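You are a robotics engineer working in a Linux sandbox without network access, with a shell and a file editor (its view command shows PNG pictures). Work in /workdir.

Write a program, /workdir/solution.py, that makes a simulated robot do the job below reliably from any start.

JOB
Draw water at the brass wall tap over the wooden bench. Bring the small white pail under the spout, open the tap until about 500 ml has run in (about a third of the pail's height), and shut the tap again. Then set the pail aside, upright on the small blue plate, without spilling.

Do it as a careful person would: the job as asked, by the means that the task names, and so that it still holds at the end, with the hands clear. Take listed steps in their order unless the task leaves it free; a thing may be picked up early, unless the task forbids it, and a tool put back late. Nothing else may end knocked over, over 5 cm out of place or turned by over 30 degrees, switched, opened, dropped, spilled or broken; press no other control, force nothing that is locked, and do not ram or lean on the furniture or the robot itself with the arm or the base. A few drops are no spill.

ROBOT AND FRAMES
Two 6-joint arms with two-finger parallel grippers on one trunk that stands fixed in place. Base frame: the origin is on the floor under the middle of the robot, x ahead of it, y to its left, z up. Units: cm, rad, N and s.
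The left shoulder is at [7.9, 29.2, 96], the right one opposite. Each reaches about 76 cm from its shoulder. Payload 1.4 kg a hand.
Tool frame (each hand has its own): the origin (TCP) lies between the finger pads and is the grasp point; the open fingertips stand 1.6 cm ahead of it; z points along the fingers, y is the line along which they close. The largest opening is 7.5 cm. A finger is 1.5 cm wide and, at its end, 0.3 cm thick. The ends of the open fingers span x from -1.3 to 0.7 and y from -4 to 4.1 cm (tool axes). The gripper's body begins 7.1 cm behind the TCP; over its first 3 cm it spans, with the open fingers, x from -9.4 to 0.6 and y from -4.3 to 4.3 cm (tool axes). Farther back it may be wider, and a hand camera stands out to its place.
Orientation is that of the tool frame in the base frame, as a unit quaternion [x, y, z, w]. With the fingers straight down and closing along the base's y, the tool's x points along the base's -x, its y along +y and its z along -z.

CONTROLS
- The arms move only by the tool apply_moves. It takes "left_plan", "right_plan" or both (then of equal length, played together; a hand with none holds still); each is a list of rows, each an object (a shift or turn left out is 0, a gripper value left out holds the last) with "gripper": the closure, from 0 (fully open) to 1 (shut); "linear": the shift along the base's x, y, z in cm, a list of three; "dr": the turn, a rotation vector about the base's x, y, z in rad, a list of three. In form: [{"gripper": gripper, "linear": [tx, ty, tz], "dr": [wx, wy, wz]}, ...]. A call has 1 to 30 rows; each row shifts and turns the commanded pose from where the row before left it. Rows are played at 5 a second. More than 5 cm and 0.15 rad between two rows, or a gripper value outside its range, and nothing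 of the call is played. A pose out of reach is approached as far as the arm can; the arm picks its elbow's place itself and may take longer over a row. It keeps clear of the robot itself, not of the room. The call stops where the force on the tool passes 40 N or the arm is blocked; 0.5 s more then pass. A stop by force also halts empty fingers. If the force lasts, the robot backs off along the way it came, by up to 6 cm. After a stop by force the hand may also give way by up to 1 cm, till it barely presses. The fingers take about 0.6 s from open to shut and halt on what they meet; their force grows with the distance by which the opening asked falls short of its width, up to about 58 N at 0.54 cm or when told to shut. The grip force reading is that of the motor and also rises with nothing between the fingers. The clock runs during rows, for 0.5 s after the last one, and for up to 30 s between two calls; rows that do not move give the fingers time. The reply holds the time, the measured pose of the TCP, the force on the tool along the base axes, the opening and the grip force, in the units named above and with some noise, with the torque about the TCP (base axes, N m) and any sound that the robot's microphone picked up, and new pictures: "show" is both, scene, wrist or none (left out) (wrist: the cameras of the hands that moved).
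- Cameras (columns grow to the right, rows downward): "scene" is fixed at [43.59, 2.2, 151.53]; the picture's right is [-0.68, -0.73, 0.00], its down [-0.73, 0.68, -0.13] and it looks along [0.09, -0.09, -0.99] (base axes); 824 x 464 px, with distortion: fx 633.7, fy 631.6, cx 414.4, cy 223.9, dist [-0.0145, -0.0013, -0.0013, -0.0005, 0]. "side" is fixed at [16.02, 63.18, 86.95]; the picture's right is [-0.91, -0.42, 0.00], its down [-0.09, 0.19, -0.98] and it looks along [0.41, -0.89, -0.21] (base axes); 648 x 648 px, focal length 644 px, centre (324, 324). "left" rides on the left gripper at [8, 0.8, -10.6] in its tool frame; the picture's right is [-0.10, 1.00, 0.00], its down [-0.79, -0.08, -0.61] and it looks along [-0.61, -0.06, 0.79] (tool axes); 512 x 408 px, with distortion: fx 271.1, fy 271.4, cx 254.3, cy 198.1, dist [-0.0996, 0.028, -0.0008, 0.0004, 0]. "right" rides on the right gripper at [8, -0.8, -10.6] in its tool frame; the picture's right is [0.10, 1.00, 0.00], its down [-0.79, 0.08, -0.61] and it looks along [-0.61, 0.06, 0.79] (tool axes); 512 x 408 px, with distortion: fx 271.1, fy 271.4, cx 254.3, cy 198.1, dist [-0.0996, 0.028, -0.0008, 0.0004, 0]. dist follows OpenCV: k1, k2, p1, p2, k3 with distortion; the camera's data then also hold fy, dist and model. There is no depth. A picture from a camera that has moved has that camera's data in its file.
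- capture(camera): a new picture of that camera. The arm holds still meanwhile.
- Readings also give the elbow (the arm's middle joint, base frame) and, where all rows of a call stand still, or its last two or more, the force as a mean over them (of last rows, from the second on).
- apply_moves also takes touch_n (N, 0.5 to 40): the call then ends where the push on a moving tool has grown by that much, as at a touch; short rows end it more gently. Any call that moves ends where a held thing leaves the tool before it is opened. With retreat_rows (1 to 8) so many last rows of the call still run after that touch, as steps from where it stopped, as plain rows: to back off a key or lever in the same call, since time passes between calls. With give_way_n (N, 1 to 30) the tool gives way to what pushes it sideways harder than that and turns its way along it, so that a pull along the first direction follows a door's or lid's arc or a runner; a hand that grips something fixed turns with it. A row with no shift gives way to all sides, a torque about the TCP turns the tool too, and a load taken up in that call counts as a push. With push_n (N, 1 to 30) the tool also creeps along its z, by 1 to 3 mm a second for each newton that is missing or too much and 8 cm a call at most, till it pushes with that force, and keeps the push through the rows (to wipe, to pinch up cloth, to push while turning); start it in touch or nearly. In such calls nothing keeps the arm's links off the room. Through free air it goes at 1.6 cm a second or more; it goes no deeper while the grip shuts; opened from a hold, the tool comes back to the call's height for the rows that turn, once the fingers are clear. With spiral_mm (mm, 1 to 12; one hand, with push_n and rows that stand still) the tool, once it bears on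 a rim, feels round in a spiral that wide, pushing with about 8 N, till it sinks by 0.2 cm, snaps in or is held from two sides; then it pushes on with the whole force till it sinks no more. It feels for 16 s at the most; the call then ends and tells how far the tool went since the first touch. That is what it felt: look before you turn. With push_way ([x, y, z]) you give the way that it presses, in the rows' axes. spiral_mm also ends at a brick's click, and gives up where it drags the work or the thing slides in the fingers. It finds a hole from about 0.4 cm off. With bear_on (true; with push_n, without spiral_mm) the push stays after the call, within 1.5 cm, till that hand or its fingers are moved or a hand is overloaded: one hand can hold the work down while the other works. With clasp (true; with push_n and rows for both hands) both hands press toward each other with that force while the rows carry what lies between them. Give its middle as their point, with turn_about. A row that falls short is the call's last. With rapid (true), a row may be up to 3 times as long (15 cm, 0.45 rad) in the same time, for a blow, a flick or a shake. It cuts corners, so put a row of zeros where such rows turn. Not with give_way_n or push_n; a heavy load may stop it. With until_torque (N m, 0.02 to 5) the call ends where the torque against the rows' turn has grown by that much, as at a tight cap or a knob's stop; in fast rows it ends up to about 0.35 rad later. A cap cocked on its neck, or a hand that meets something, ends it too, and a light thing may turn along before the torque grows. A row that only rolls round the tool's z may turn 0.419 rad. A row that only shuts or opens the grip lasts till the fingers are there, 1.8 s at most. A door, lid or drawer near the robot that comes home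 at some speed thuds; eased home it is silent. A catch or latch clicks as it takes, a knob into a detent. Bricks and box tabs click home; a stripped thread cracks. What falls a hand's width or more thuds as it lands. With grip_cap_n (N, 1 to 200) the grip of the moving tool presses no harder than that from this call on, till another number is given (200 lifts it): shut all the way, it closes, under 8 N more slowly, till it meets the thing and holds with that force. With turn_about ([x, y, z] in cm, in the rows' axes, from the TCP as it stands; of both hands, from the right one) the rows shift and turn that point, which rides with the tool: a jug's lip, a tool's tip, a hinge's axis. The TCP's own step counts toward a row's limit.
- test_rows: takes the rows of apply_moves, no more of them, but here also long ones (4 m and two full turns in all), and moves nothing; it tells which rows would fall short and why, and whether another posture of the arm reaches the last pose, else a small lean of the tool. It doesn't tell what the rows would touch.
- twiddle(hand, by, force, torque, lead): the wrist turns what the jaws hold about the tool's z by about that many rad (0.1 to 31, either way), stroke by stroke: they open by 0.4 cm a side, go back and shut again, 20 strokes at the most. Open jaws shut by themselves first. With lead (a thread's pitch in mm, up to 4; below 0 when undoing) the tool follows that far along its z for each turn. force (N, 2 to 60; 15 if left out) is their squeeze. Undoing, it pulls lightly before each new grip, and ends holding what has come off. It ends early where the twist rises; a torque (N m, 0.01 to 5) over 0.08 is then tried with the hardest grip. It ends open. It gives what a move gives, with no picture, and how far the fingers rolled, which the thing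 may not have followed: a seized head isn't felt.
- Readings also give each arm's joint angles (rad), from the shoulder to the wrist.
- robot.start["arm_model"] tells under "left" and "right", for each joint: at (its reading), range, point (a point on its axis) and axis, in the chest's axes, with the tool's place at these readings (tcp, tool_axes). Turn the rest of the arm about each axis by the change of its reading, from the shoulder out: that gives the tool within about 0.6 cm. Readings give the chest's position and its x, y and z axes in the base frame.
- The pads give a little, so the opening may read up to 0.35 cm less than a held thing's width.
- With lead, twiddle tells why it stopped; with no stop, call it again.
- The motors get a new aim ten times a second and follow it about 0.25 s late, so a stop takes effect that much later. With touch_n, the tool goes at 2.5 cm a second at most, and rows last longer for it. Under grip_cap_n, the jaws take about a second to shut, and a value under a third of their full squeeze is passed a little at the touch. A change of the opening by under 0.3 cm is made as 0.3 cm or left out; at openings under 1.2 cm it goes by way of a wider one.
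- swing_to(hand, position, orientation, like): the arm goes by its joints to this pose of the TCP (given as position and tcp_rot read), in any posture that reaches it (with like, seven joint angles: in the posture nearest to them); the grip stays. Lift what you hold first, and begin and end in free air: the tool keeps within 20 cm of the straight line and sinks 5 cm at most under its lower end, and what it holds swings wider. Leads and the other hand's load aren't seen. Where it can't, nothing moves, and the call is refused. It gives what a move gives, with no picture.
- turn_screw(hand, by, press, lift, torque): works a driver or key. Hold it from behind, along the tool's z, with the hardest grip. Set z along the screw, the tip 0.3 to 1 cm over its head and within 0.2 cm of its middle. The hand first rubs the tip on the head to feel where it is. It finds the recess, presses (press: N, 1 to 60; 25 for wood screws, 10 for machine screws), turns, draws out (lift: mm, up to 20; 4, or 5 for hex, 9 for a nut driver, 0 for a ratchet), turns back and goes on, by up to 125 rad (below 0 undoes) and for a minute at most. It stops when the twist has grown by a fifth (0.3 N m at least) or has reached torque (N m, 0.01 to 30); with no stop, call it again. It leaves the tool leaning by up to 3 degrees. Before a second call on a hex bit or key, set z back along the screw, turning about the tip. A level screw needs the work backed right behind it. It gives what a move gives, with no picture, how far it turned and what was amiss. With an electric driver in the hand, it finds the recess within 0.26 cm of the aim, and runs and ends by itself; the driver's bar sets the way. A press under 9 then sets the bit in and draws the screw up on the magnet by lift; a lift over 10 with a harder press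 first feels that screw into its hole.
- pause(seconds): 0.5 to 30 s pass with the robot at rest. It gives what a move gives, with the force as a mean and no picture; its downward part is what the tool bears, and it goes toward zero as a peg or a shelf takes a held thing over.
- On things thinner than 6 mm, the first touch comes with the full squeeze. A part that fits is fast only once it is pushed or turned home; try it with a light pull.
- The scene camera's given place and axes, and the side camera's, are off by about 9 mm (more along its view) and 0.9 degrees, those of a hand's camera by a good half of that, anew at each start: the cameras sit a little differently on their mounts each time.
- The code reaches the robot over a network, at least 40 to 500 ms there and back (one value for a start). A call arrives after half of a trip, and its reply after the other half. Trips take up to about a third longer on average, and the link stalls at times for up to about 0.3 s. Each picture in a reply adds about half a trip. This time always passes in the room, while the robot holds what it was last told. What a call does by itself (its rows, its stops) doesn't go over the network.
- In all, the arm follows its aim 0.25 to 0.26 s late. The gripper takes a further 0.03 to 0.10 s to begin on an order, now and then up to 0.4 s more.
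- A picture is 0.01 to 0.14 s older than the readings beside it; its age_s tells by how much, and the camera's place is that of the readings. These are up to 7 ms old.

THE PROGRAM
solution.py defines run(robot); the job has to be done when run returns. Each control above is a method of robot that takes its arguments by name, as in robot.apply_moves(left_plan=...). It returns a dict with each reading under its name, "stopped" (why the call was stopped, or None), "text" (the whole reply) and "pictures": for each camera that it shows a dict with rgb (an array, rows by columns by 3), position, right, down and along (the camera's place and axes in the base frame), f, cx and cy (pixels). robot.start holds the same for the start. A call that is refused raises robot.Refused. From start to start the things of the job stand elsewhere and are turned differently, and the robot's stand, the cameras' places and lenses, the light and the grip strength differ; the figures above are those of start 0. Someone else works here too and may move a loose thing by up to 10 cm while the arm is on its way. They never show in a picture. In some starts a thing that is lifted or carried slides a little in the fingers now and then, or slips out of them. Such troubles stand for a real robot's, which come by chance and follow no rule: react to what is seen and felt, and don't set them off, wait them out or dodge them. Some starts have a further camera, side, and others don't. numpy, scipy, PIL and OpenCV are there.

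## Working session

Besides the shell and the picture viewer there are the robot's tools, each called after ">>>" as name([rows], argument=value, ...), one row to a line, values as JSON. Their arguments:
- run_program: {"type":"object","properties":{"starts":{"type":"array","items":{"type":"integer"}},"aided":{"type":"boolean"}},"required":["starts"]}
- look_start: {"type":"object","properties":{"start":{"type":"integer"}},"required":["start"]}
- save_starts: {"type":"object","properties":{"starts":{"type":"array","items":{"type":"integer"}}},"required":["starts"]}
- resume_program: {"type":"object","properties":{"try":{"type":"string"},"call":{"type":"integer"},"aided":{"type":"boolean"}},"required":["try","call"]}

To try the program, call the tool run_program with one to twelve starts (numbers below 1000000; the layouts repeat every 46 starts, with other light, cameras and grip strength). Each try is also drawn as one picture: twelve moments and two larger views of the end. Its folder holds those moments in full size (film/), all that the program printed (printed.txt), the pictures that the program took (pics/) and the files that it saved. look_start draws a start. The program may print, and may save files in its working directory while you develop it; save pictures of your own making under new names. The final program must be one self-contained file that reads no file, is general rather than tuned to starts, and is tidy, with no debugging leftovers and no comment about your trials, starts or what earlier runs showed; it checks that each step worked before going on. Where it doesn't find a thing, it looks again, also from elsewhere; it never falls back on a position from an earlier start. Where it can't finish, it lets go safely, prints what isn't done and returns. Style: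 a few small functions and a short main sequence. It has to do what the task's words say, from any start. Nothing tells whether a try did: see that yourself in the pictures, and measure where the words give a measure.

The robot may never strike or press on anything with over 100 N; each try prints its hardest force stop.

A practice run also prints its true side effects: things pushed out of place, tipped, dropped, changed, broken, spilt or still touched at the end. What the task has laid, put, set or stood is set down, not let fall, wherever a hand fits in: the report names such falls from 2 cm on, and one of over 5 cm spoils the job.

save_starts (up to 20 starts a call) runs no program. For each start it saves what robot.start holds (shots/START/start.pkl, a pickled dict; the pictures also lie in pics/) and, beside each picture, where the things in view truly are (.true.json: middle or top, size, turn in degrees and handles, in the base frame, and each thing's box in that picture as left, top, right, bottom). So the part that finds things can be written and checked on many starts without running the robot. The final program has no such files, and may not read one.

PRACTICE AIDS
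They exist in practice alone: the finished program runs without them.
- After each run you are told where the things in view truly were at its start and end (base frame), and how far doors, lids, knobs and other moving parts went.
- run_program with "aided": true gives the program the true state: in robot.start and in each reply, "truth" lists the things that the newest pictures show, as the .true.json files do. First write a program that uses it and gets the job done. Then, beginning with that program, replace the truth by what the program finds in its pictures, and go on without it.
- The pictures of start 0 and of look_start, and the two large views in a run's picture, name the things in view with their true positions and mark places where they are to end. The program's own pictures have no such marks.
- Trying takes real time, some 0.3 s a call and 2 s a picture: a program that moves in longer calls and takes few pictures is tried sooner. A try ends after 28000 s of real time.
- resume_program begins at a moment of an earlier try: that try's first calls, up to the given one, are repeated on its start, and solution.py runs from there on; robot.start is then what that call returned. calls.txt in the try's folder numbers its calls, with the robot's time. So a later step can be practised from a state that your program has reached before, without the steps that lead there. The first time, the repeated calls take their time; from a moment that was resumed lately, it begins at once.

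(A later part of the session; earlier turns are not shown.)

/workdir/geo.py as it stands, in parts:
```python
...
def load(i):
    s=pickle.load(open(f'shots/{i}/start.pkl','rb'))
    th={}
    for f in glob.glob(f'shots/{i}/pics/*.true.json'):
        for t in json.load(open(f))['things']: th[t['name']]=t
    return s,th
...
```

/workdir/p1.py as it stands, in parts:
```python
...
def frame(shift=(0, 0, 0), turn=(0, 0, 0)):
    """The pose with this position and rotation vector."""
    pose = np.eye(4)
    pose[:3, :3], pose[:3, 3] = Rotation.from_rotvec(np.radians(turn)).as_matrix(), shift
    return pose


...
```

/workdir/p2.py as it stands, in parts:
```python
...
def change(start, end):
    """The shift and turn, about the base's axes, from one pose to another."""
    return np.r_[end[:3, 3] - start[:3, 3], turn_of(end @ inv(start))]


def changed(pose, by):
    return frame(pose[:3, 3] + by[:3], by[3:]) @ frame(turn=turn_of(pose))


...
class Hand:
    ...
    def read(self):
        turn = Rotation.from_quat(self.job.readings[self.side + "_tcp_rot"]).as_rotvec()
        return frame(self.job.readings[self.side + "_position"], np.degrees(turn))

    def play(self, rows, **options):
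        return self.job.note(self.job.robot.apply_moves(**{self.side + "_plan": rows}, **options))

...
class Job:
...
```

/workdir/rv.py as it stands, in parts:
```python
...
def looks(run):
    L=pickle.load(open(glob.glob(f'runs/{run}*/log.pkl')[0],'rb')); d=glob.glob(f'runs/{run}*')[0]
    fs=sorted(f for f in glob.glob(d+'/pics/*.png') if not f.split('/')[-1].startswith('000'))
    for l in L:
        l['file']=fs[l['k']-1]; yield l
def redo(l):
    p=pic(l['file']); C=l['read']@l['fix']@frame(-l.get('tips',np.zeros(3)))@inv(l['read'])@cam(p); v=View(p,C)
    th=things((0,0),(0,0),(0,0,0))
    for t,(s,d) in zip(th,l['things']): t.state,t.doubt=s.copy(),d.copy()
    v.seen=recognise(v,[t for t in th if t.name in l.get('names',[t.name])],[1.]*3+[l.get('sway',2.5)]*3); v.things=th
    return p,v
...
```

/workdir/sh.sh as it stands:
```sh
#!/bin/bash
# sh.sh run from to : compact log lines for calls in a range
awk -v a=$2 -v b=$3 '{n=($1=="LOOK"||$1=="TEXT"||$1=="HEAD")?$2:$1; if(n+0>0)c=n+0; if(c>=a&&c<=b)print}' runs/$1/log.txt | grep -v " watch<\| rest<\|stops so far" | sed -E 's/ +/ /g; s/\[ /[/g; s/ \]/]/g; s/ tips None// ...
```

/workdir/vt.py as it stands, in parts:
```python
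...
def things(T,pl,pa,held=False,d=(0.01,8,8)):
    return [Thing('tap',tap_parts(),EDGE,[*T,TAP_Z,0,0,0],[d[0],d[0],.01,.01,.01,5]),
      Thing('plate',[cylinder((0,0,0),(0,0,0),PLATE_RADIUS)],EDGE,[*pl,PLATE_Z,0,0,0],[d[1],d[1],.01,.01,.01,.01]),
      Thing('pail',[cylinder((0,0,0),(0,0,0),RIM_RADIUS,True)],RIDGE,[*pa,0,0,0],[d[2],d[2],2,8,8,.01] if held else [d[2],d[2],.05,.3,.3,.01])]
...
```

>>> run_program(starts=[5], aided=true)

```text
start 5: the program ran to its end; ended at 45 s after 25 calls; force stops 0; side effects: spilled 24 ml or g; something was spilt; picture: runs/038_start5/film.png
truly, at the start (base frame, cm): small berry pail middle [39.8, -26.3, 52.0], turned -58.0 degrees; side plate middle [54.9, 3.2, 46.2], turned 131.0 degrees; shower flow control middle [63.9, -22.5, 104.0], turned to 0.0 degrees (shut 0.0, open 90.0); tap head middle [64.1, 0.0, 73.5], turned to 0.0 degrees (shut 0.0, open 85.0)
truly, at the end (base frame, cm): small berry pail middle [39.8, -26.3, 52.0], turned -58.0 degrees; side plate middle [54.9, 3.2, 46.2], turned 131.0 degrees; shower flow control middle [63.9, -22.5, 104.0], turned to 0.0 degrees (shut 0.0, open 90.0)
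truly, parts that move: shower flow control turns from 0 (shut) to 90 (open) degrees: 0 at the start, 0 to 0 on the way, 0 at the end; tap head turns from 0 (shut) to 85 (open) degrees: 0 at the start, 0 to 31.1 on the way, -0 at the end
LEVEL head 2.8

real 70 s, cpu 3 s, 151 MB
```

```bash
cd /workdir && cat > lay2.py <<'E'
import json,glob,numpy as np
rows=[]
for s in range(46):
    T={}
    for f in glob.glob(f'shots/{s}/pics/*.true.json'):
        d=json.load(open(f)); d=d if isinstance(d,list) else d.get('things',d)
        for t in d: T[t['name']]=t
    try:
        g=lambda n: np.array((T[n].get('centre') or T[n].get('middle'))[:2])
        tap=g('tap head'); sp=tap+(-4.9,0); pl=g('side plate')-sp
        rows.append((np.linalg.norm(pl),s,tap,pl,g('small berry pail')))
    except Exception as e: print(s,'?',e,list(T))
for d,s,tap,pl,pa in sorted(rows,key=lambda r:r[0]): print('%2d d%.1f tap %s plate %s pail %s'%(s,d,tap,pl.round(1),pa))
E
python lay2.py
```

```text
13 ? 'tap head' ['small berry pail', 'side plate', 'shower heat control']
15 ? 'tap head' ['small berry pail', 'side plate', 'shower flow control']
22 ? 'tap head' ['small berry pail', 'side plate', 'shower heat control']
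25 ? 'tap head' ['small berry pail', 'side plate', 'shower flow control']
40 ? 'tap head' ['small berry pail', 'side plate', 'shower flow control']
 0 d4.7 tap [69.1  0. ] plate [-3.3  3.4] pail [ 51.9 -19. ]
 5 d5.4 tap [64.1  0. ] plate [-4.3  3.2] pail [ 39.8 -26.3]
24 d6.5 tap [64.1  0. ] plate [-5.5  3.4] pail [ 53.  -22.4]
18 d6.8 tap [64.1  5. ] plate [-6.5  2. ] pail [ 45.8 -17.2]
36 d7.7 tap [59.1  0. ] plate [-6.9 -3.5] pail [ 34.9 -33.6]
29 d7.9 tap [59.1  0. ] plate [-7.7 -1.8] pail [ 37.9 -26.2]
 4 d9.7 tap [69.1  0. ] plate [-5.7  7.9] pail [ 58.1 -20.8]
14 d9.8 tap [64.1  5. ] plate [-9.2  3.4] pail [ 44.6 -20.7]
10 d10.1 tap [64.1  0. ] plate [-8.8  5. ] pail [ 53.1 -33.3]
32 d10.2 tap [59.1  0. ] plate [-8.2  6. ] pail [ 45.8 -22.8]
31 d10.5 tap [64.1  5. ] plate [-7.5  7.3] pail [ 53.9 -11.4]
33 d10.6 tap [64.1 -5. ] plate [-8.1  6.8] pail [ 45.4 -39.5]
34 d12.1 tap [64.1 -5. ] plate [-11.3   4.4] pail [ 50.3 -22.6]
28 d13.0 tap [64.1  0. ] plate [-12.9   1.9] pail [ 40.1 -19.6]
 6 d13.6 tap [64.1  5. ] plate [-11.8   6.8] pail [ 51.3 -20.3]
45 d13.6 tap [59.1  0. ] plate [-13.   -4.1] pail [ 32.1 -33. ]
42 d14.0 tap [64.1  5. ] plate [-6.  12.7] pail [ 42.6 -17. ]
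38 d14.3 tap [59.1  0. ] plate [-11.1   9. ] pail [ 38.  -40.5]
20 d14.4 tap [59.1  0. ] plate [-11.1   9.1] pail [ 47.9 -23.4]
44 d14.4 tap [69.1  5. ] plate [-11.2   9.1] pail [59.  -7.3]
41 d14.4 tap [69.1  0. ] plate [-10.5   9.9] pail [ 54.5 -32.8]
30 d14.9 tap [59.1 -5. ] plate [-14.9   1.1] pail [ 35.9 -34.6]
 2 d15.1 tap [59.1 -5. ] plate [-11.6   9.6] pail [ 45.6 -20.1]
23 d15.3 tap [64.1  0. ] plate [-13.3   7.6] pail [ 48.4 -13.9]
11 d15.8 tap [64.1  0. ] plate [-15.5  -3.1] pail [ 38.9 -25.2]
43 d17.2 tap [64.1  0. ] plate [-12.9  11.4] pail [ 38.6 -12. ]
 7 d17.4 tap [59.1  5. ] plate [-16.9  -4.3] pail [ 47.3 -28.4]
37 d17.5 tap [64.1 -5. ] plate [-12.7  12.1] pail [ 49.7 -19.8]
 9 d17.8 tap [64.1  5. ] plate [-13.7  11.4] pail [ 41.7 -17.6]
 8 d18.2 tap [64.1  5. ] plate [-10.6  14.8] pail [ 43.2 -20.5]
16 d18.3 tap [69.1  5. ] plate [-17.9   4. ] pail [ 60.9 -20. ]
27 d18.7 tap [64.1  0. ] plate [-16.2   9.3] pail [ 44.6 -24.1]
26 d19.1 tap [64.1 -5. ] plate [-17.    8.6] pail [ 55.  -26.1]
 3 d20.5 tap [69.1  0. ] plate [-20.1   4.1] pail [ 44.9 -15.1]
19 d20.6 tap [69.1  0. ] plate [-14.2  14.9] pail [ 55.8 -29.4]
39 d21.4 tap [64.1  0. ] plate [-17.4  12.5] pail [ 54.  -23.2]
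17 d23.2 tap [59.1  5. ] plate [-18.6  13.8] pail [ 46.3 -12.6]
 1 d24.2 tap [59.1  0. ] plate [-11.2  21.5] pail [ 42.1 -13.6]
12 d24.6 tap [64.1  5. ] plate [-16.   18.7] pail [44.9 -7.3]
21 d25.0 tap [69.1  0. ] plate [-19.1  16.2] pail [ 51.3 -10.2]
35 d27.8 tap [64.1  0. ] plate [-20.4  18.9] pail [ 48.2 -22.9]
```

>>> run_program(starts=[35,21], aided=true)

```text
start 35: the program ran to its end; ended at 48 s after 25 calls; force stops 1, the hardest at 53 N; side effects: spilled 283 ml or g; something was spilt; picture: runs/039_start35/film.png
truly, at the start (base frame, cm): small berry pail middle [48.2, -22.9, 52.0], turned 135.0 degrees; side plate middle [38.8, 18.9, 46.2], turned 87.0 degrees; shower flow control middle [63.9, -22.5, 104.0], turned to 0.0 degrees (shut 0.0, open 90.0); tap head middle [64.1, 0.0, 73.5], turned to 0.0 degrees (shut 0.0, open 85.0); shower heat control middle [63.9, -47.5, 104.0], turned to 0.0 degrees (shut 0.0, open 180.0)
truly, at the end (base frame, cm): small berry pail middle [48.2, -22.9, 52.0], turned 135.0 degrees; side plate middle [38.8, 18.9, 46.2], turned 87.0 degrees; shower flow control middle [63.9, -22.5, 104.0], turned to 0.0 degrees (shut 0.0, open 90.0); shower heat control middle [63.9, -47.5, 104.0], turned to 0.0 degrees (shut 0.0, open 180.0)
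truly, parts that move: shower flow control turns from 0 (shut) to 90 (open) degrees: 0 at the start, 0 to 0 on the way, 0 at the end; tap head turns from 0 (shut) to 85 (open) degrees: 0 at the start, 0 to 32.4 on the way, 3.1 at the end; shower heat control turns from 0 (shut) to 180 (open) degrees: 0 at the start, 0 to 0 on the way, 0 at the end
LEVEL head -2.9

real 77 s, cpu 4 s, 151 MB

start 21: the program ran to its end; ended at 54 s after 25 calls; force stops 0; side effects: spilled 223 ml or g; something was spilt; picture: runs/039_start21/film.png
truly, at the start (base frame, cm): small berry pail middle [51.3, -10.2, 52.0], turned -137.0 degrees; side plate middle [45.1, 16.2, 46.2], turned 27.0 degrees; shower flow control middle [68.9, -22.5, 104.0], turned to 0.0 degrees (shut 0.0, open 90.0); tap head middle [69.1, 0.0, 73.5], turned to 0.0 degrees (shut 0.0, open 85.0)
truly, at the end (base frame, cm): small berry pail middle [51.3, -10.2, 52.0], turned -137.0 degrees; side plate middle [45.1, 16.2, 46.2], turned 27.0 degrees; shower flow control middle [68.9, -22.5, 104.0], turned to 0.0 degrees (shut 0.0, open 90.0)
truly, parts that move: shower flow control turns from 0 (shut) to 90 (open) degrees: 0 at the start, 0 to 0 on the way, 0 at the end; tap head turns from 0 (shut) to 85 (open) degrees: 0 at the start, 0 to 30.6 on the way, -0 at the end
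LEVEL head -6.4

real 76 s, cpu 4 s, 151 MB
```

```bash
cd /workdir && ./sh.sh 039_start35 1 30 330; ./sh.sh 039_start21 6 30 230
```

```text
LOOK 3 right t5.8 survey<_run_code {'tap': 0.95, 'plate': 0.98, 'pail': 0.96} fix [0.06 -0.44 0.91] [-3.87 -0.67 0.7]
 head 0.0 (true 0.0) plate [39.49 19.11] true [38.8, 18.9, 46.2] pail [47.95 -22.47 52.2] lean 1.0 true [48.2, -22.9, 52.0] 0
 4 r grip 4.5 -> 4.5 0.1
 5 r t13.6 face_tap<work_tap to [53.9 -0.97 74.86] err [-0.02 0.02 0.5] [0.4 -0.4 0.3] F [-3.5, -4.0, 4.0] w 4.5 el 1.862 ht 4/73 lag [0.1 0.1 -0.3 -0.5 -0.4 -0.2]
LOOK 6 right t14.5 face_tap<work_tap {'tap': 0.75} fix [-0.09 -1.55 0.07] [-5.28 -0.56 -2.29] tips [0.76 0.04 0.2]
 head 0.0 (true 0.0) 
 7 r t16.1 face_tap<work_tap to [57.19 0.1 74.69] err [0.08 0.05 0.38] [-0.4 -1. -0.] F [-4.7, -2.1, 3.2] w 4.5 el 1.676 ht 4/73 lag [-0. 0. -0.7 -0.1 0.8 -0.3]
LOOK 8 right t16.9 face_tap<work_tap {'tap': 0.61} fix [-0.07 -1.38 0.06] [-5.31 -0.37 -1.95] tips [0.75 0.04 0.22]
 head 0.0 (true 0.0) 
 9 r t18.9 work_tap to [60.75 -0.07 74.35] err [-0.04 0.08 0.01] [0.1 -0. -0.] F [-3.8, -1.4, 2.6] w 4.5 el 1.501 ht 4/72 lag [0. -0.1 -0.7 -0.2 0.8 -0.1]
 10 r grip 0 -> 1.02 60.4
 11 r t22.2 work_tap<_run_code to [61.31 -1.74 74.31] err [-0.28 -0.25 0.14] [-0.4 -0.2 -0.2] F [-16.9, -7.4, 7.3] w 1.0 el 1.62 ht 35/72 lag [0.2 0.1 -0.8 -0.2 0.5 0.2]
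 HEAD 12 23.2 32.1
 TEXT 16 stopped in row 5 (right hand): the force on the tool passed its limit at 53 N (the readings are from after the stop); the commanded pose is now the measured one ['stopped in row 5 (right hand): the force on the tool passed its limit at 53 N (the readings are from after the stop); the commanded pose is now the measured o
 16 r t31.9 work_tap<_run_code to [60.81 1.59 74.31] err [0.04 -3.13 0.2] [-0.1 0.3 33.4] F [-2.4, -0.3, 0.9] w 1.0 el 1.628 ht 31/71 lag [0. 0. 0. -0. -0. -0.]
 17 r t34.1 work_tap<_run_code to [60.79 0.04 74.31] err [-0.13 0.11 0.07] [-0.3 0.5 1.4] F [-7.0, -6.2, 2.9] w 1.0 el 1.504 ht 5/71 lag [0.1 -0.1 -0.1 0.3 -0.5 -1.4]
 18 r grip 4.5 -> 4.52 0.0
 19 r t37.4 let_go<work_tap to [55.19 0.15 80.45] err [-0.04 -0.31 -1.35] [-0.8 1.1 -0.4] F [3.7, 1.9, -5.1] w 4.52 el 1.808 ht 4/70 lag [-0.1 0.1 1.1 0.6 -1.3 -0.7]
 20 r grip 7.5 -> 7.5 0.2
seconds 10.399999999999999
 21 r t40.4 face_tap<check_shut<cl to [53.15 -0.07 75.15] err [0.31 0.35 1.44] [0.8 -0.8 0.2] F [1.3, -0.3, 2.6] w 7.5 el 1.855 ht 4/73 lag [-0.3 -0.2 -0.4 -0.3 -0.3 -0.7]
 22 r t41.7 face_tap<check_shut<cl to [53.15 -0.07 75.15] err [-0.02 -0.03 -0.07] [0.1 -0.3 -0.] F [-0.9, 0.3, 4.3] w 7.5 el 1.857 ht 4/72 lag [-0.3 -0.2 -0.4 -0.4 0. -0.7]
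LOOK 23 right t42.6 face_tap<check_shut<clear {'tap': 0.82} fix [-0.1 -1.6 0.01] [-5.02 -0.85 -1.98]
 head -2.9 (true 3.1) 
LEVEL head -2.9
LOOK 6 right t15.9 face_tap<work_tap {'tap': 0.73} fix [1.25 -1.11 0.91] [-1.85 -2.07 -1.55] tips [-0.39 0.01 0.21]
 head 0.0 (true 0.0) 
 7 r t17.9 face_tap<work_tap to [62.54 -0.15 73.84] err [0.08 0.19 0.28] [-0.3 -0.8 0.4] F [-5.1, -3.9, 3.2] w 4.51 el 1.361 ht 2/71 lag [-0.1 -0.1 -0.7 -0.1 0.6 -0.4]
LOOK 8 right t19.0 face_tap<work_tap {'tap': 0.74} fix [1.16 -1.08 0.85] [-1.78 -2.42 -1.2] tips [-0.39 -0.01 0.19]
 head 0.0 (true 0.0) 
 9 r t21.2 work_tap to [66.24 -0.18 73.57] err [-0.03 0.05 0.05] [-0.1 -0. -0.3] F [-8.1, -4.0, 4.0] w 4.51 el 1.105 ht 1/70 lag [-0.1 -0.2 -0.7 -0.1 0.7 -0.1]
 10 r grip 0 -> 1.01 53.5
 11 r t25.3 work_tap<_run_code to [66.78 -1.98 73.63] err [-0.21 -0. 0.] [0.1 0.2 -1.] F [-11.5, -3.2, 5.2] w 1.01 el 1.26 ht 32/69 lag [0.1 -0.1 -0.7 -0.3 0.3 1.1]
 HEAD 12 26.5 30.4
 15 r t35.2 work_tap<_run_code to [66.23 1.38 73.63] err [-0.02 -1.13 -0.02] [-4.4 1.2 0.3] F [-15.1, -10.5, 8.2] w 1.13 el 0.93 ht -6/69 lag [0.1 1. -0.7 4.2 -0.8 0.6]
 16 r t36.7 work_tap<_run_code to [66.22 -0.18 73.63] err [0.12 0.1 -0.1] [-0.7 -0.8 -1.4] F [-4.1, -1.0, 4.6] w 1.01 el 1.068 ht -0/70 lag [0. 0.9 -0.6 5. 0.3 2.]
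 17 r grip 4.5 -> 4.51 0.1
 18 r t40.6 let_go<work_tap to [60.78 0.87 79.52] err [-0.35 -0.38 -1.85] [-0.3 1.4 0.6] F [4.0, 1.5, -3.6] w 4.51 el 1.515 ht 4/69 lag [0.2 0.2 1. 0.8 -0.7 -0.4]
 19 r t42.3 let_go<work_tap to [60.78 0.87 79.52] err [-0.09 -0.04 -0.4] [0. 0.7 -0.2] F [-0.1, -0.2, -2.9] w 4.51 el 1.503 ht 3/70 lag [0.3 0.3 1.4 0.8 -1.4 -0.2]
 20 r grip 7.5 -> 7.5 0.0
seconds 9.600000000000001
 21 r t45.4 face_tap<check_shut<cl to [58.64 -0.18 74.37] err [0.52 0.38 1.91] [1.7 -1.1 -0.1] F [0.9, 0.2, 1.7] w 7.5 el 1.574 ht 2/71 lag [-0.3 -0.1 -0.7 -1. 0.1 -0.2]
 22 r t47.0 face_tap<check_shut<cl to [58.64 -0.18 74.37] err [-0.11 -0.06 -0.07] [-0.3 -0.2 -0.3] F [-5.2, -5.0, 4.1] w 7.5 el 1.574 ht 1/70 lag [-0.2 -0.1 -0.6 -0.7 0.3 0.1]
LOOK 23 right t48.2 face_tap<check_shut<clear {'tap': 0.82} fix [1.19 -1.08 0.73] [-1.63 -2.55 -1.49]
 head -6.4 (true -0.0) 
LEVEL head -6.4
```

```bash
cd /workdir && grep -l "(right hand): the" runs/0*/log.txt; grep -h "work_tap" runs/03[279]_*/log.txt | grep -v "LOOK\|face_tap\|let_go" | sed -E 's/ +/ /g; s/\[ /[/g; s/ \]/]/g' | awk '{print}' | grep "ht 3[0-9]\|ht 2[0-9]" | sed -E 's/.*err/err/; s/lag.*//' | head -60; cat runs/039_start35/calls.txt | sed -n 9,19p | cut -c1-600
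```

```text
runs/039_start35/log.txt
err [0.08 -0.14 0.07] [-0.6 -0.6 -1.2] F [-7.1, -0.6, 1.3] w 1.02 el 1.363 ht 33/72 
err [0.02 -0.07 0.09] [-0.6 -0.4 -1.6] F [-3.7, 0.3, 2.2] w 1.02 el 1.358 ht 32/71 
err [-0.11 -0.11 -0.02] [0.4 -0.5 -1.] F [-10.4, -3.0, 4.9] w 1.01 el 1.841 ht 33/70 
err [-0.1 -0.13 -0.04] [0.4 -0.6 -0.7] F [-11.9, -5.2, 4.9] w 1.01 el 1.847 ht 33/71 
err [-0.21 -0.04 0.06] [0. 0.1 -0.5] F [-13.4, -4.8, 6.5] w 1.01 el 1.272 ht 34/70 
err [-0.21 -0.02 0.03] [-0.2 0.4 -0.9] F [-21.4, -7.9, 10.1] w 1.01 el 1.272 ht 34/70 
err [0.04 0.06 -0.15] [1.2 0.1 -1.5] F [-2.0, 1.0, 1.8] w 1.01 el 1.815 ht 32/69 
err [0.07 0.02 -0.16] [1.2 0.1 -1.5] F [-2.3, 0.1, 1.1] w 1.01 el 1.815 ht 33/69 
err [0.07 0.06 -0.17] [1.1 -0.2 -2.] F [-2.1, 1.6, 1.1] w 1.01 el 1.82 ht 32/69 
err [-0.19 0.22 0.1] [-0. 0.1 -0.5] F [-9.4, -2.2, 5.9] w 1.0 el 1.213 ht 33/68 
err [-0.17 0.15 0.11] [0.1 -0.3 -1.2] F [-7.6, -1.0, 2.8] w 1.0 el 1.22 ht 33/69 
err [0.29 -0.02 0.] [-0.1 -0.9 -1.] F [-3.2, 0.6, 1.2] w 1.01 el 1.641 ht 32/73 
err [0.22 0.05 0.03] [-0.1 -1. -1.7] F [-1.3, 0.9, 0.0] w 1.01 el 1.632 ht 32/73 
err [0.19 0.14 -0.16] [1.1 -0.1 -2.1] F [1.9, 3.0, -0.1] w 1.03 el 1.58 ht 31/71 
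err [0.19 0.2 -0.11] [1.3 -0.2 -2.4] F [4.6, 4.3, -0.2] w 1.03 el 1.578 ht 31/71 
err [0.16 0.22 -0.14] [1. -0. -2.] F [3.4, 5.2, 0.0] w 1.03 el 1.571 ht 31/70 
err [-0.2 0.03 0.17] [-0.5 -0.1 -1.5] F [-13.2, -5.2, 9.0] w 1.01 el 1.473 ht 31/72 
err [-0.24 -0.04 0.14] [-0.6 -0.6 -1.9] F [-14.8, -6.5, 8.5] w 1.04 el 1.477 ht 30/73 
err [-0.23 -0.03 0.11] [-0.3 -1.1 -2.2] F [-16.3, -7.4, 8.9] w 1.01 el 1.489 ht 30/74 
err [0.16 0.04 -0.06] [-0. -0.5 -1.3] F [-1.0, 1.6, 0.1] w 1.01 el 1.148 ht 32/71 
err [0.12 -0.04 -0.05] [-0.2 -0.3 -0.8] F [-4.3, -1.4, 2.3] w 1.01 el 1.147 ht 31/71 
err [0.09 -0.02 -0.07] [-0.4 -0.4 -1.1] F [-2.8, -0.6, 2.5] w 1.01 el 1.145 ht 31/71 
err [0.06 0.23 -0.25] [1.3 -0.3 -1.1] F [-2.2, 1.4, -0.5] w 1.03 el 1.4 ht 29/71 
err [0.14 0.15 -0.22] [1.4 -0.2 -1.7] F [5.0, 5.1, -0.3] w 1.0 el 1.405 ht 31/70 
err [0.16 0.17 -0.18] [1.5 -0.3 -1.4] F [7.2, 7.1, 0.2] w 1.0 el 1.41 ht 32/70 
err [0.02 -0.14 0.13] [-0.5 -0.8 -0.7] F [-9.9, -2.4, 4.3] w 1.01 el 1.646 ht 34/72 
err [-0.04 -0.14 0.14] [-0.4 -1. -0.9] F [-4.4, 0.6, 1.3] w 1.01 el 1.632 ht 34/72 
err [-0.31 0.07 0.01] [0.3 0.7 -0.5] F [-22.6, -8.5, 11.1] w 1.01 el 1.244 ht 34/68 
err [-0.21 0.02 -0.01] [-0.1 0.5 -1.1] F [-19.5, -7.2, 9.3] w 1.02 el 1.267 ht 34/70 
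err [0.19 0.15 -0.2] [1.1 -0.4 -1.8] F [1.8, 2.2, -0.5] w 1.01 el 1.426 ht 31/71 
err [0.22 0.16 -0.16] [1.4 -0. -1.6] F [3.4, 3.7, -0.3] w 1.01 el 1.421 ht 31/70 
err [0.08 0.03 -0.2] [1.1 -0.1 -1.4] F [-2.0, 1.4, 1.2] w 1.01 el 1.813 ht 32/69 
err [0.02 0.09 -0.17] [0.9 -0.2 -1.3] F [-2.0, 1.4, 0.9] w 1.01 el 1.812 ht 33/69 
err [0.02 0.08 -0.2] [1.1 0.3 -1.5] F [-3.5, 0.1, 1.4] w 1.01 el 1.812 ht 32/69 
err [-0.26 0.18 -0.01] [0.6 0.6 -0.7] F [-22.6, -8.6, 11.0] w 1.0 el 1.22 ht 30/68 
err [-0.22 0.18 0.06] [0. 0.1 -1.] F [-12.0, -4.2, 5.5] w 1.0 el 1.229 ht 33/67 
err [-0.16 0.13 0.06] [-0.1 0.5 -0.2] F [-16.6, -5.1, 6.8] w 1.0 el 1.213 ht 33/68 
err [0.01 0.04 0.09] [-0.3 -0.9 -1.3] F [-4.7, 1.2, 3.1] w 1.02 el 1.33 ht 33/72 
err [0.04 -0.04 0.13] [-0.2 -0.3 -0.7] F [-7.8, -1.3, 3.4] w 1.02 el 1.353 ht 33/73 
err [0.24 0.06 0.08] [0.4 -1.4 -1.7] F [2.9, 3.3, -0.5] w 1.01 el 1.625 ht 29/74 
err [0.28 0.05 0.05] [0.1 -1. -1.8] F [1.0, 3.6, -1.0] w 1.01 el 1.634 ht 32/73 
err [-0.21 -0. 0.] [0.1 0.2 -1.] F [-11.5, -3.2, 5.2] w 1.01 el 1.26 ht 32/69 
err [-0.28 -0.25 0.14] [-0.4 -0.2 -0.2] F [-16.9, -7.4, 7.3] w 1.0 el 1.62 ht 35/72 
err [0.04 -3.13 0.2] [-0.1 0.3 33.4] F [-2.4, -0.3, 0.9] w 1.0 el 1.628 ht 31/71 
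9 18.9 s apply_moves
10 20.0 s apply_moves
11 22.2 s apply_moves
12 23.2 s apply_moves
13 26.0 s pause
14 28.7 s pause
15 30.4 s pause
16 31.9 s apply_moves
17 34.1 s apply_moves
18 35.1 s apply_moves
19 37.4 s apply_moves
```

```bash
cd /workdir && cat p1.py p2.py > solution.py && cat >> solution.py <<'E'


def run(robot):
    job = Job(robot); hand = job.right
    axis = np.array([64.155, 0.056, 74.3]); now = hand.read()
    now[:3, 3] = (61.31, -1.74, 74.31)
    swing = lambda to: frame(axis, (0, 0, to - 32)) @ frame(-axis) @ now
    last = swing(32)
    for to in (28, 24, 20, 16, 12, 8, 4, 0, -3, -6):
        d = change(last, swing(to)); last = swing(to)
        r = hand.play([{"linear": d[:3].tolist(), "dr": np.radians(d[3:]).tolist()}], show="wrist")
        t = {x['name']: x for x in r['truth']}
        print(to, r['stopped'], r['right_ft_force'], r['right_moment'], change(last, hand.read()).round(2), hand.width, t.get('tap head', {}).get('now'), r['right_joint angles'])
E
```

```text
(no output)
```

>>> resume_program(try="runs/039_start35", call=15, aided=true)

```text
start 35: the program ran to its end; ended at 40 s after 10 calls; force stops 0; side effects: spilled 330 ml or g; bib head is still touched; something was spilt; picture: runs/040_start35/film.png
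truly, at the start (base frame, cm): small berry pail middle [48.2, -22.9, 52.0], turned 135.0 degrees; side plate middle [38.8, 18.9, 46.2], turned 87.0 degrees; shower flow control middle [63.9, -22.5, 104.0], turned to 0.0 degrees (shut 0.0, open 90.0); tap head middle [64.1, 0.0, 73.5], turned to 0.0 degrees (shut 0.0, open 85.0); shower heat control middle [63.9, -47.5, 104.0], turned to 0.0 degrees (shut 0.0, open 180.0)
truly, at the end (base frame, cm): small berry pail middle [48.2, -22.9, 52.0], turned 135.0 degrees; side plate middle [38.8, 18.9, 46.2], turned 87.0 degrees; tap head middle [64.1, 0.0, 73.5], turned to -0.0 degrees (shut 0.0, open 85.0); dining bench middle [49.0, -8.0, 22.5], turned -90.0 degrees; shower flow control middle [63.9, -22.5, 104.0], turned to 0.0 degrees (shut 0.0, open 90.0)
truly, parts that move: shower flow control turns from 0 (shut) to 90 (open) degrees: 0 at the start, 0 to 0 on the way, 0 at the end; tap head turns from 0 (shut) to 85 (open) degrees: 0 at the start, 0 to 32.4 on the way, -0 at the end; shower heat control turns from 0 (shut) to 180 (open) degrees: 0 at the start, 0 to 0 on the way, 0 at the end
28 None [-10.7, -7.4, 6.9] [-0.03, -0.01, 0.31] [-0.27 -0.15  0.12  0.07  0.1   2.61] 1.0 31.9 [0.431, 1.147, 0.0, 1.621, -0.871, 1.417, 0.047]
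24 None [-14.6, -9.2, 10.2] [0.06, -0.01, 0.35] [-0.27 -0.1   0.11  0.11  0.12  2.02] 1.0 27.6 [0.461, 1.147, 0.0, 1.628, -0.881, 1.522, 0.08]
20 None [-10.1, -6.6, 6.2] [0.11, -0.04, 0.33] [-0.26 -0.08  0.11  0.08  0.14  1.95] 1.0 23.5 [0.489, 1.145, 0.0, 1.628, -0.88, 1.616, 0.113]
16 None [-7.4, -5.6, 6.1] [0.16, 0.05, 0.38] [-0.26 -0.04  0.08  0.    0.03  1.46] 1.0 19.1 [0.518, 1.148, 0.0, 1.62, -0.871, 1.719, 0.145]
12 None [-12.1, -7.6, 8.2] [0.07, 0.05, 0.44] [-0.21 -0.05  0.05  0.09  0.2   1.7 ] 1.0 15.4 [0.541, 1.155, 0.0, 1.602, -0.853, 1.803, 0.178]
8 None [-7.5, -4.8, 4.4] [0.24, -0.15, 0.37] [-0.19  0.02  0.06  0.14  0.24  1.05] 1.0 10.8 [0.569, 1.161, 0.0, 1.574, -0.819, 1.904, 0.216]
4 None [-8.3, -7.3, 4.9] [0.23, -0.42, 0.44] [-0.19  0.07  0.05 -0.01  0.28  1.13] 1.0 7.0 [0.593, 1.173, 0.0, 1.543, -0.785, 1.991, 0.248]
0 None [-7.2, -5.7, 4.8] [0.12, 0.07, 0.38] [-0.12  0.01  0.   -0.25  0.09  1.12] 1.0 3.1 [0.616, 1.187, 0.0, 1.504, -0.749, 2.079, 0.279]
-3 None [-5.7, -4.8, 2.7] [0.15, -0.03, 0.33] [-0.11  0.03  0.   -0.14  0.23  1.24] 1.0 0.2 [0.63, 1.197, 0.0, 1.47, -0.707, 2.138, 0.311]
-6 None [-10.0, -9.3, 8.9] [0.17, -0.07, 1.04] [-0.14  0.03 -0.07 -0.96  0.61  2.09] 1.04 -0.0 [0.642, 1.208, 0.0, 1.435, -0.661, 2.187, 0.325]
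```

```bash
cd /workdir && cat > ha.py <<'E'
import sys; from rv import *
for run in sys.argv[1:]:
    out=[]
    L=[l for l in looks(run+'/') if l['who'].startswith(('measure','hold<fill'))] if 0 else None
    d='runs/'+run; LOG=pickle.load(open(d+'/log.pkl','rb')); fs=sorted(f for f in glob.glob(d+'/pics/*.png') if not f.split('/')[-1].startswith('000'))
    for l in LOG:
        if not l['who'].startswith(('measure','survey')): continue
        l['file']=fs[l['k']-1]; l['things'][0][1][5]=20
        p,v=redo(l)
        if v.things[0] in v.seen: out.append('%s%.1f'%(l['who'][0],v.things[0].state[5]))
    print(run,*out,flush=True)
E
python ha.py 037_start{4,41,3,36,5,18} > /tmp/a1 & python ha.py 037_start{24,10,14,31,33,16} > /tmp/a2; wait; cat /tmp/a1 /tmp/a2
```

```text
037_start4 s7.0 m1.6 m-0.8 m1.0 m0.1 s3.1
037_start41 s6.8 m1.1 s1.0 s1.0 s-0.4 s0.6 s-10.3
037_start3 s2.3 m0.5 s4.8 s4.3
037_start36 s1.9 s0.9 m0.2 m0.2 m-0.2 m0.1
037_start5 s3.7 m0.7 m1.0 m1.6
037_start18 s1.6 m0.5 m-1.6 m0.2 m5.1
037_start24 s2.6 m1.3 s2.3 s3.0 m1.4
037_start10 s1.8 m0.3 m-0.3 m0.5 s0.1 m0.9
037_start14 s2.2 m0.5 m0.6 s-0.1 m0.3 m1.1
037_start31 s2.7 m1.0 m-2.8 m0.5
037_start33 s1.9 s1.8 s2.0 s2.0 s1.8 s2.0 s11.1 s1.6 s1.5 s3.8 s1.4 s1.8 s5.8 s2.9
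037_start16 s1.8 m1.4 m-1.2 m0.8 s5.2
```

```bash
cd /workdir && cat p1.py p2.py > solution.py && cat >> solution.py <<'E'


def run(robot):
    np.set_printoptions(precision=2, suppress=True, linewidth=200)
    job = Job(robot); hand = job.left
    lag0 = np.array([3.9, -2.2, 7.0, -5.1, -9.6, -0.5]); u = lag0 / norm(lag0[:3])
    hand.command = changed(hand.read(), lag0); home = hand.read()
    def pulse(steps, name):
        before = hand.read(); c0 = hand.command
        d = np.diff(np.r_[0, steps])
        r = hand.play([{"linear": (x * u[:3]).tolist(), "dr": np.radians(x * u[3:]).tolist()} for x in d])
        st = r['stopped']
        hand.command = hand.read() if st else changed(c0, steps[-1] * u)
        print(name, steps, 'STOP ' + st[:40] if st else '', 'moved %.2f' % (change(before, hand.read())[:3] @ u[:3]), 'pos %.2f' % (change(home, hand.read())[:3] @ u[:3]), 'lag %.2f' % (change(hand.read(), hand.command)[:3] @ u[:3]), r['left_ft_force'], flush=True)
        if st: pulse([1.5, 3.5, 5.5, 7, 8], 'restore')
    pulse([0.7, 2.0, 2.7, 1.3, 0], 'brief pure pulse')
    pulse([0.7, 2.0, 2.7, 2.7, 2.7, 1.3, 0], 'dwell pure pulse')
    pulse([0.7, 2.0, 2.7, 2.7, 2.7, 2.7, 2.7, 2.7, 2.7, 1.3, 0], 'long pure pulse')
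    pulse([-0.5, -1.5, -2], 'down')
    pulse([-0.5, -1], 'down')
    for k in range(12): pulse([0.2, 0.4], 'creep')
E
```

```text
(no output)
```

>>> resume_program(try="runs/037_start3", call=128, aided=true)

```text
start 3: the program ran to its end; ended at 304 s after 20 calls; force stops 0; side effects: small berry pail is still touched; picture: runs/041_start3/film.png
truly, at the start (base frame, cm): small berry pail middle [44.9, -15.1, 52.0], turned -76.0 degrees; side plate middle [44.1, 4.1, 46.2], turned 177.0 degrees; tap head middle [69.1, 0.0, 73.5], turned to 0.0 degrees (shut 0.0, open 85.0)
truly, at the end (base frame, cm): small berry pail middle [61.4, 2.1, 53.0], turned -100.0 degrees; side plate middle [44.1, 4.1, 46.2], turned 177.0 degrees; tap head middle [69.1, 0.0, 73.5], turned to -0.0 degrees (shut 0.0, open 85.0); dining bench middle [54.0, -17.0, 22.5], turned -90.0 degrees; shower flow control middle [68.9, -22.5, 104.0], turned to 0.0 degrees (shut 0.0, open 90.0)
truly, parts that move: tap head turns from 0 (shut) to 85 (open) degrees: 0 at the start, 0 to 31.3 on the way, -0 at the end; shower flow control turns from 0 (shut) to 90 (open) degrees: 0 at the start, 0 to 0 on the way, 0 at the end
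brief pure pulse [0.7, 2.0, 2.7, 1.3, 0]  moved 0.22 pos 0.22 lag 8.09 [4.7, -2.4, -9.7]
dwell pure pulse [0.7, 2.0, 2.7, 2.7, 2.7, 1.3, 0]  moved 0.17 pos 0.39 lag 7.92 [0.6, 0.0, -5.2]
long pure pulse [0.7, 2.0, 2.7, 2.7, 2.7, 2.7, 2.7, 2.7, 2.7, 1.3, 0]  moved 0.03 pos 0.42 lag 7.89 [4.4, -2.1, -8.0]
down [-0.5, -1.5, -2]  moved -0.81 pos -0.39 lag 6.70 [2.2, -0.2, -4.9]
down [-0.5, -1]  moved -0.01 pos -0.40 lag 5.71 [2.9, -1.4, -4.8]
creep [0.2, 0.4]  moved 0.02 pos -0.37 lag 6.08 [1.7, -0.3, -6.4]
creep [0.2, 0.4]  moved 0.02 pos -0.35 lag 6.46 [3.4, -1.4, -6.4]
creep [0.2, 0.4]  moved 0.03 pos -0.32 lag 6.83 [0.4, -0.1, -6.7]
creep [0.2, 0.4]  moved -0.01 pos -0.33 lag 7.24 [2.6, -0.5, -7.7]
creep [0.2, 0.4]  moved 0.03 pos -0.30 lag 7.61 [1.9, 0.3, -7.0]
creep [0.2, 0.4]  moved -0.01 pos -0.32 lag 8.03 [-2.3, 0.6, -4.7]
creep [0.2, 0.4]  moved 0.05 pos -0.27 lag 8.38 [-0.2, -0.3, -6.1]
creep [0.2, 0.4]  moved 0.10 pos -0.17 lag 8.68 [1.7, -0.6, -7.4]
creep [0.2, 0.4] STOP stopped in row 2 (left hand): the arm wa moved -0.49 pos -0.66 lag 0.00 [-2.1, 0.4, 1.0]
restore [1.5, 3.5, 5.5, 7, 8]  moved 0.30 pos -0.36 lag 7.70 [-1.0, 0.9, -8.0]
creep [0.2, 0.4]  moved -0.01 pos -0.36 lag 8.11 [-1.7, 0.5, -9.0]
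creep [0.2, 0.4] STOP stopped in row 2 (left hand): the arm wa moved -0.35 pos -0.71 lag 0.00 [-1.8, 0.4, 0.6]
restore [1.5, 3.5, 5.5, 7, 8] STOP stopped in row 5 (left hand): the arm wa moved -0.04 pos -0.75 lag 0.00 [-0.2, -0.9, 0.9]
restore [1.5, 3.5, 5.5, 7, 8]  moved 0.32 pos -0.43 lag 7.68 [8.6, -3.9, -15.1]
creep [0.2, 0.4]  moved 0.03 pos -0.40 lag 8.05 [2.8, -0.7, -9.1]
```

```bash
cd /workdir && cat plan.py; grep -h LEVEL runs/037_start3/log.txt
```

```text
import pickle,sys,numpy as np,kin
from sol_dev import *
np.set_printoptions(precision=1,suppress=True,linewidth=200)
st=pickle.load(open('shots/0/start.pkl','rb')); M=st['arm_model']
class R: start=st
L=pickle.load(open('L.pkl','rb'))
PINCH=frame((1.7, 6.3, -2.4), (-5.7, 0, 0)) @ aim((0,0,0), 0, 58)
def elbow(T,side='left'):
    q,e=kin.ik(M[side],T[:3,3],T[:3,:3],[0.5,1.6,0,1.2,-0.6,1.57,0.1]); return q[3] if e<0.05 else -e
# gripper points
g=np.array([(x,y,z,1) for x in np.linspace(-9.4,0.6,11) for y in np.linspace(-4.3,4.3,9) for z in (-7.1,-8.5,-10.1)]+[(x*(-z+1.6)/8.7,y,z,1) for x in np.linspace(-9.4,0.6,6) for y in (-1.5,1.5) for z in np.linspace(-7,1.6,8)])
tp=np.vstack(tap_parts())[:,:3]
from scipy.spatial import cKDTree
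tt=cKDTree(tp)
for n,pail,plate,tap in L:
    if len(sys.argv)>1 and str(n) not in sys.argv[1:]: continue
    j=Job(R); j.tap.state[:2]=tap; j.plate.state[:2]=plate; j.pail.state[:2]=pail
    P=[]
    def hold(goal,lm=None): p=goal(); P.append(p); j.pail.state[:3]=p[:3,3]
    j.hold=hold; h=j.left; h.bring=lambda p,s: hold(lambda:p) or True
    if norm(pail-h.shoulder)>57: j.pail.state[:2]=j.free_spot()
    j.carry(h,j.before_spout(10)); n1=len(P); j.carry(h,j.before_spout(3.5)); hold(lambda:frame((0,0,1.6))@j.standing(h,j.before_spout(3.2),-14,1)); hold(lambda:j.carried(h,j.before_spout(3.5))); n2=len(P)
    if norm(plate-j.spout())>10: j.carry(h,j.before_spout(10))
    j.carry(h,plate)
    el=[elbow(changed(p@PINCH,np.array([0.5,0,0,2,4,-1.7]))) for p in P[n1-2:]]
    cl=[tt.query((g@(p@PINCH).T)[:,:3]-j.tap.at)[0].min() for p in P[n1-2:]]
    w=plate-j.spout()
    print(n,tap,'plate d%.1f dir%.0f'%(norm(w),bearing(w)),'legs',n1,n2-n1,len(P)-n2,'min el %.2f'%min(el),'min clr %.1f'%min(cl),'leans',[int(round(np.degrees(np.arccos(min(1,p[2,2]))))) for p in P[n1-1:]])
    if len(sys.argv)>1:
        for p,e,c in zip(P[n1-2:],el,cl): print('   d%.1f'%norm(p[:2,3]-j.spout()),p[:3,3],'el %.2f clr %.1f'%(e,c))
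LEVEL head 0.8
LEVEL 12.3 s, timed 295, gauge 308 (0.085)
LEVEL head -1.4
LEVEL 20.6 s, timed 515, gauge 490 (0.101)
LEVEL off 0.2 lean 2.9
```

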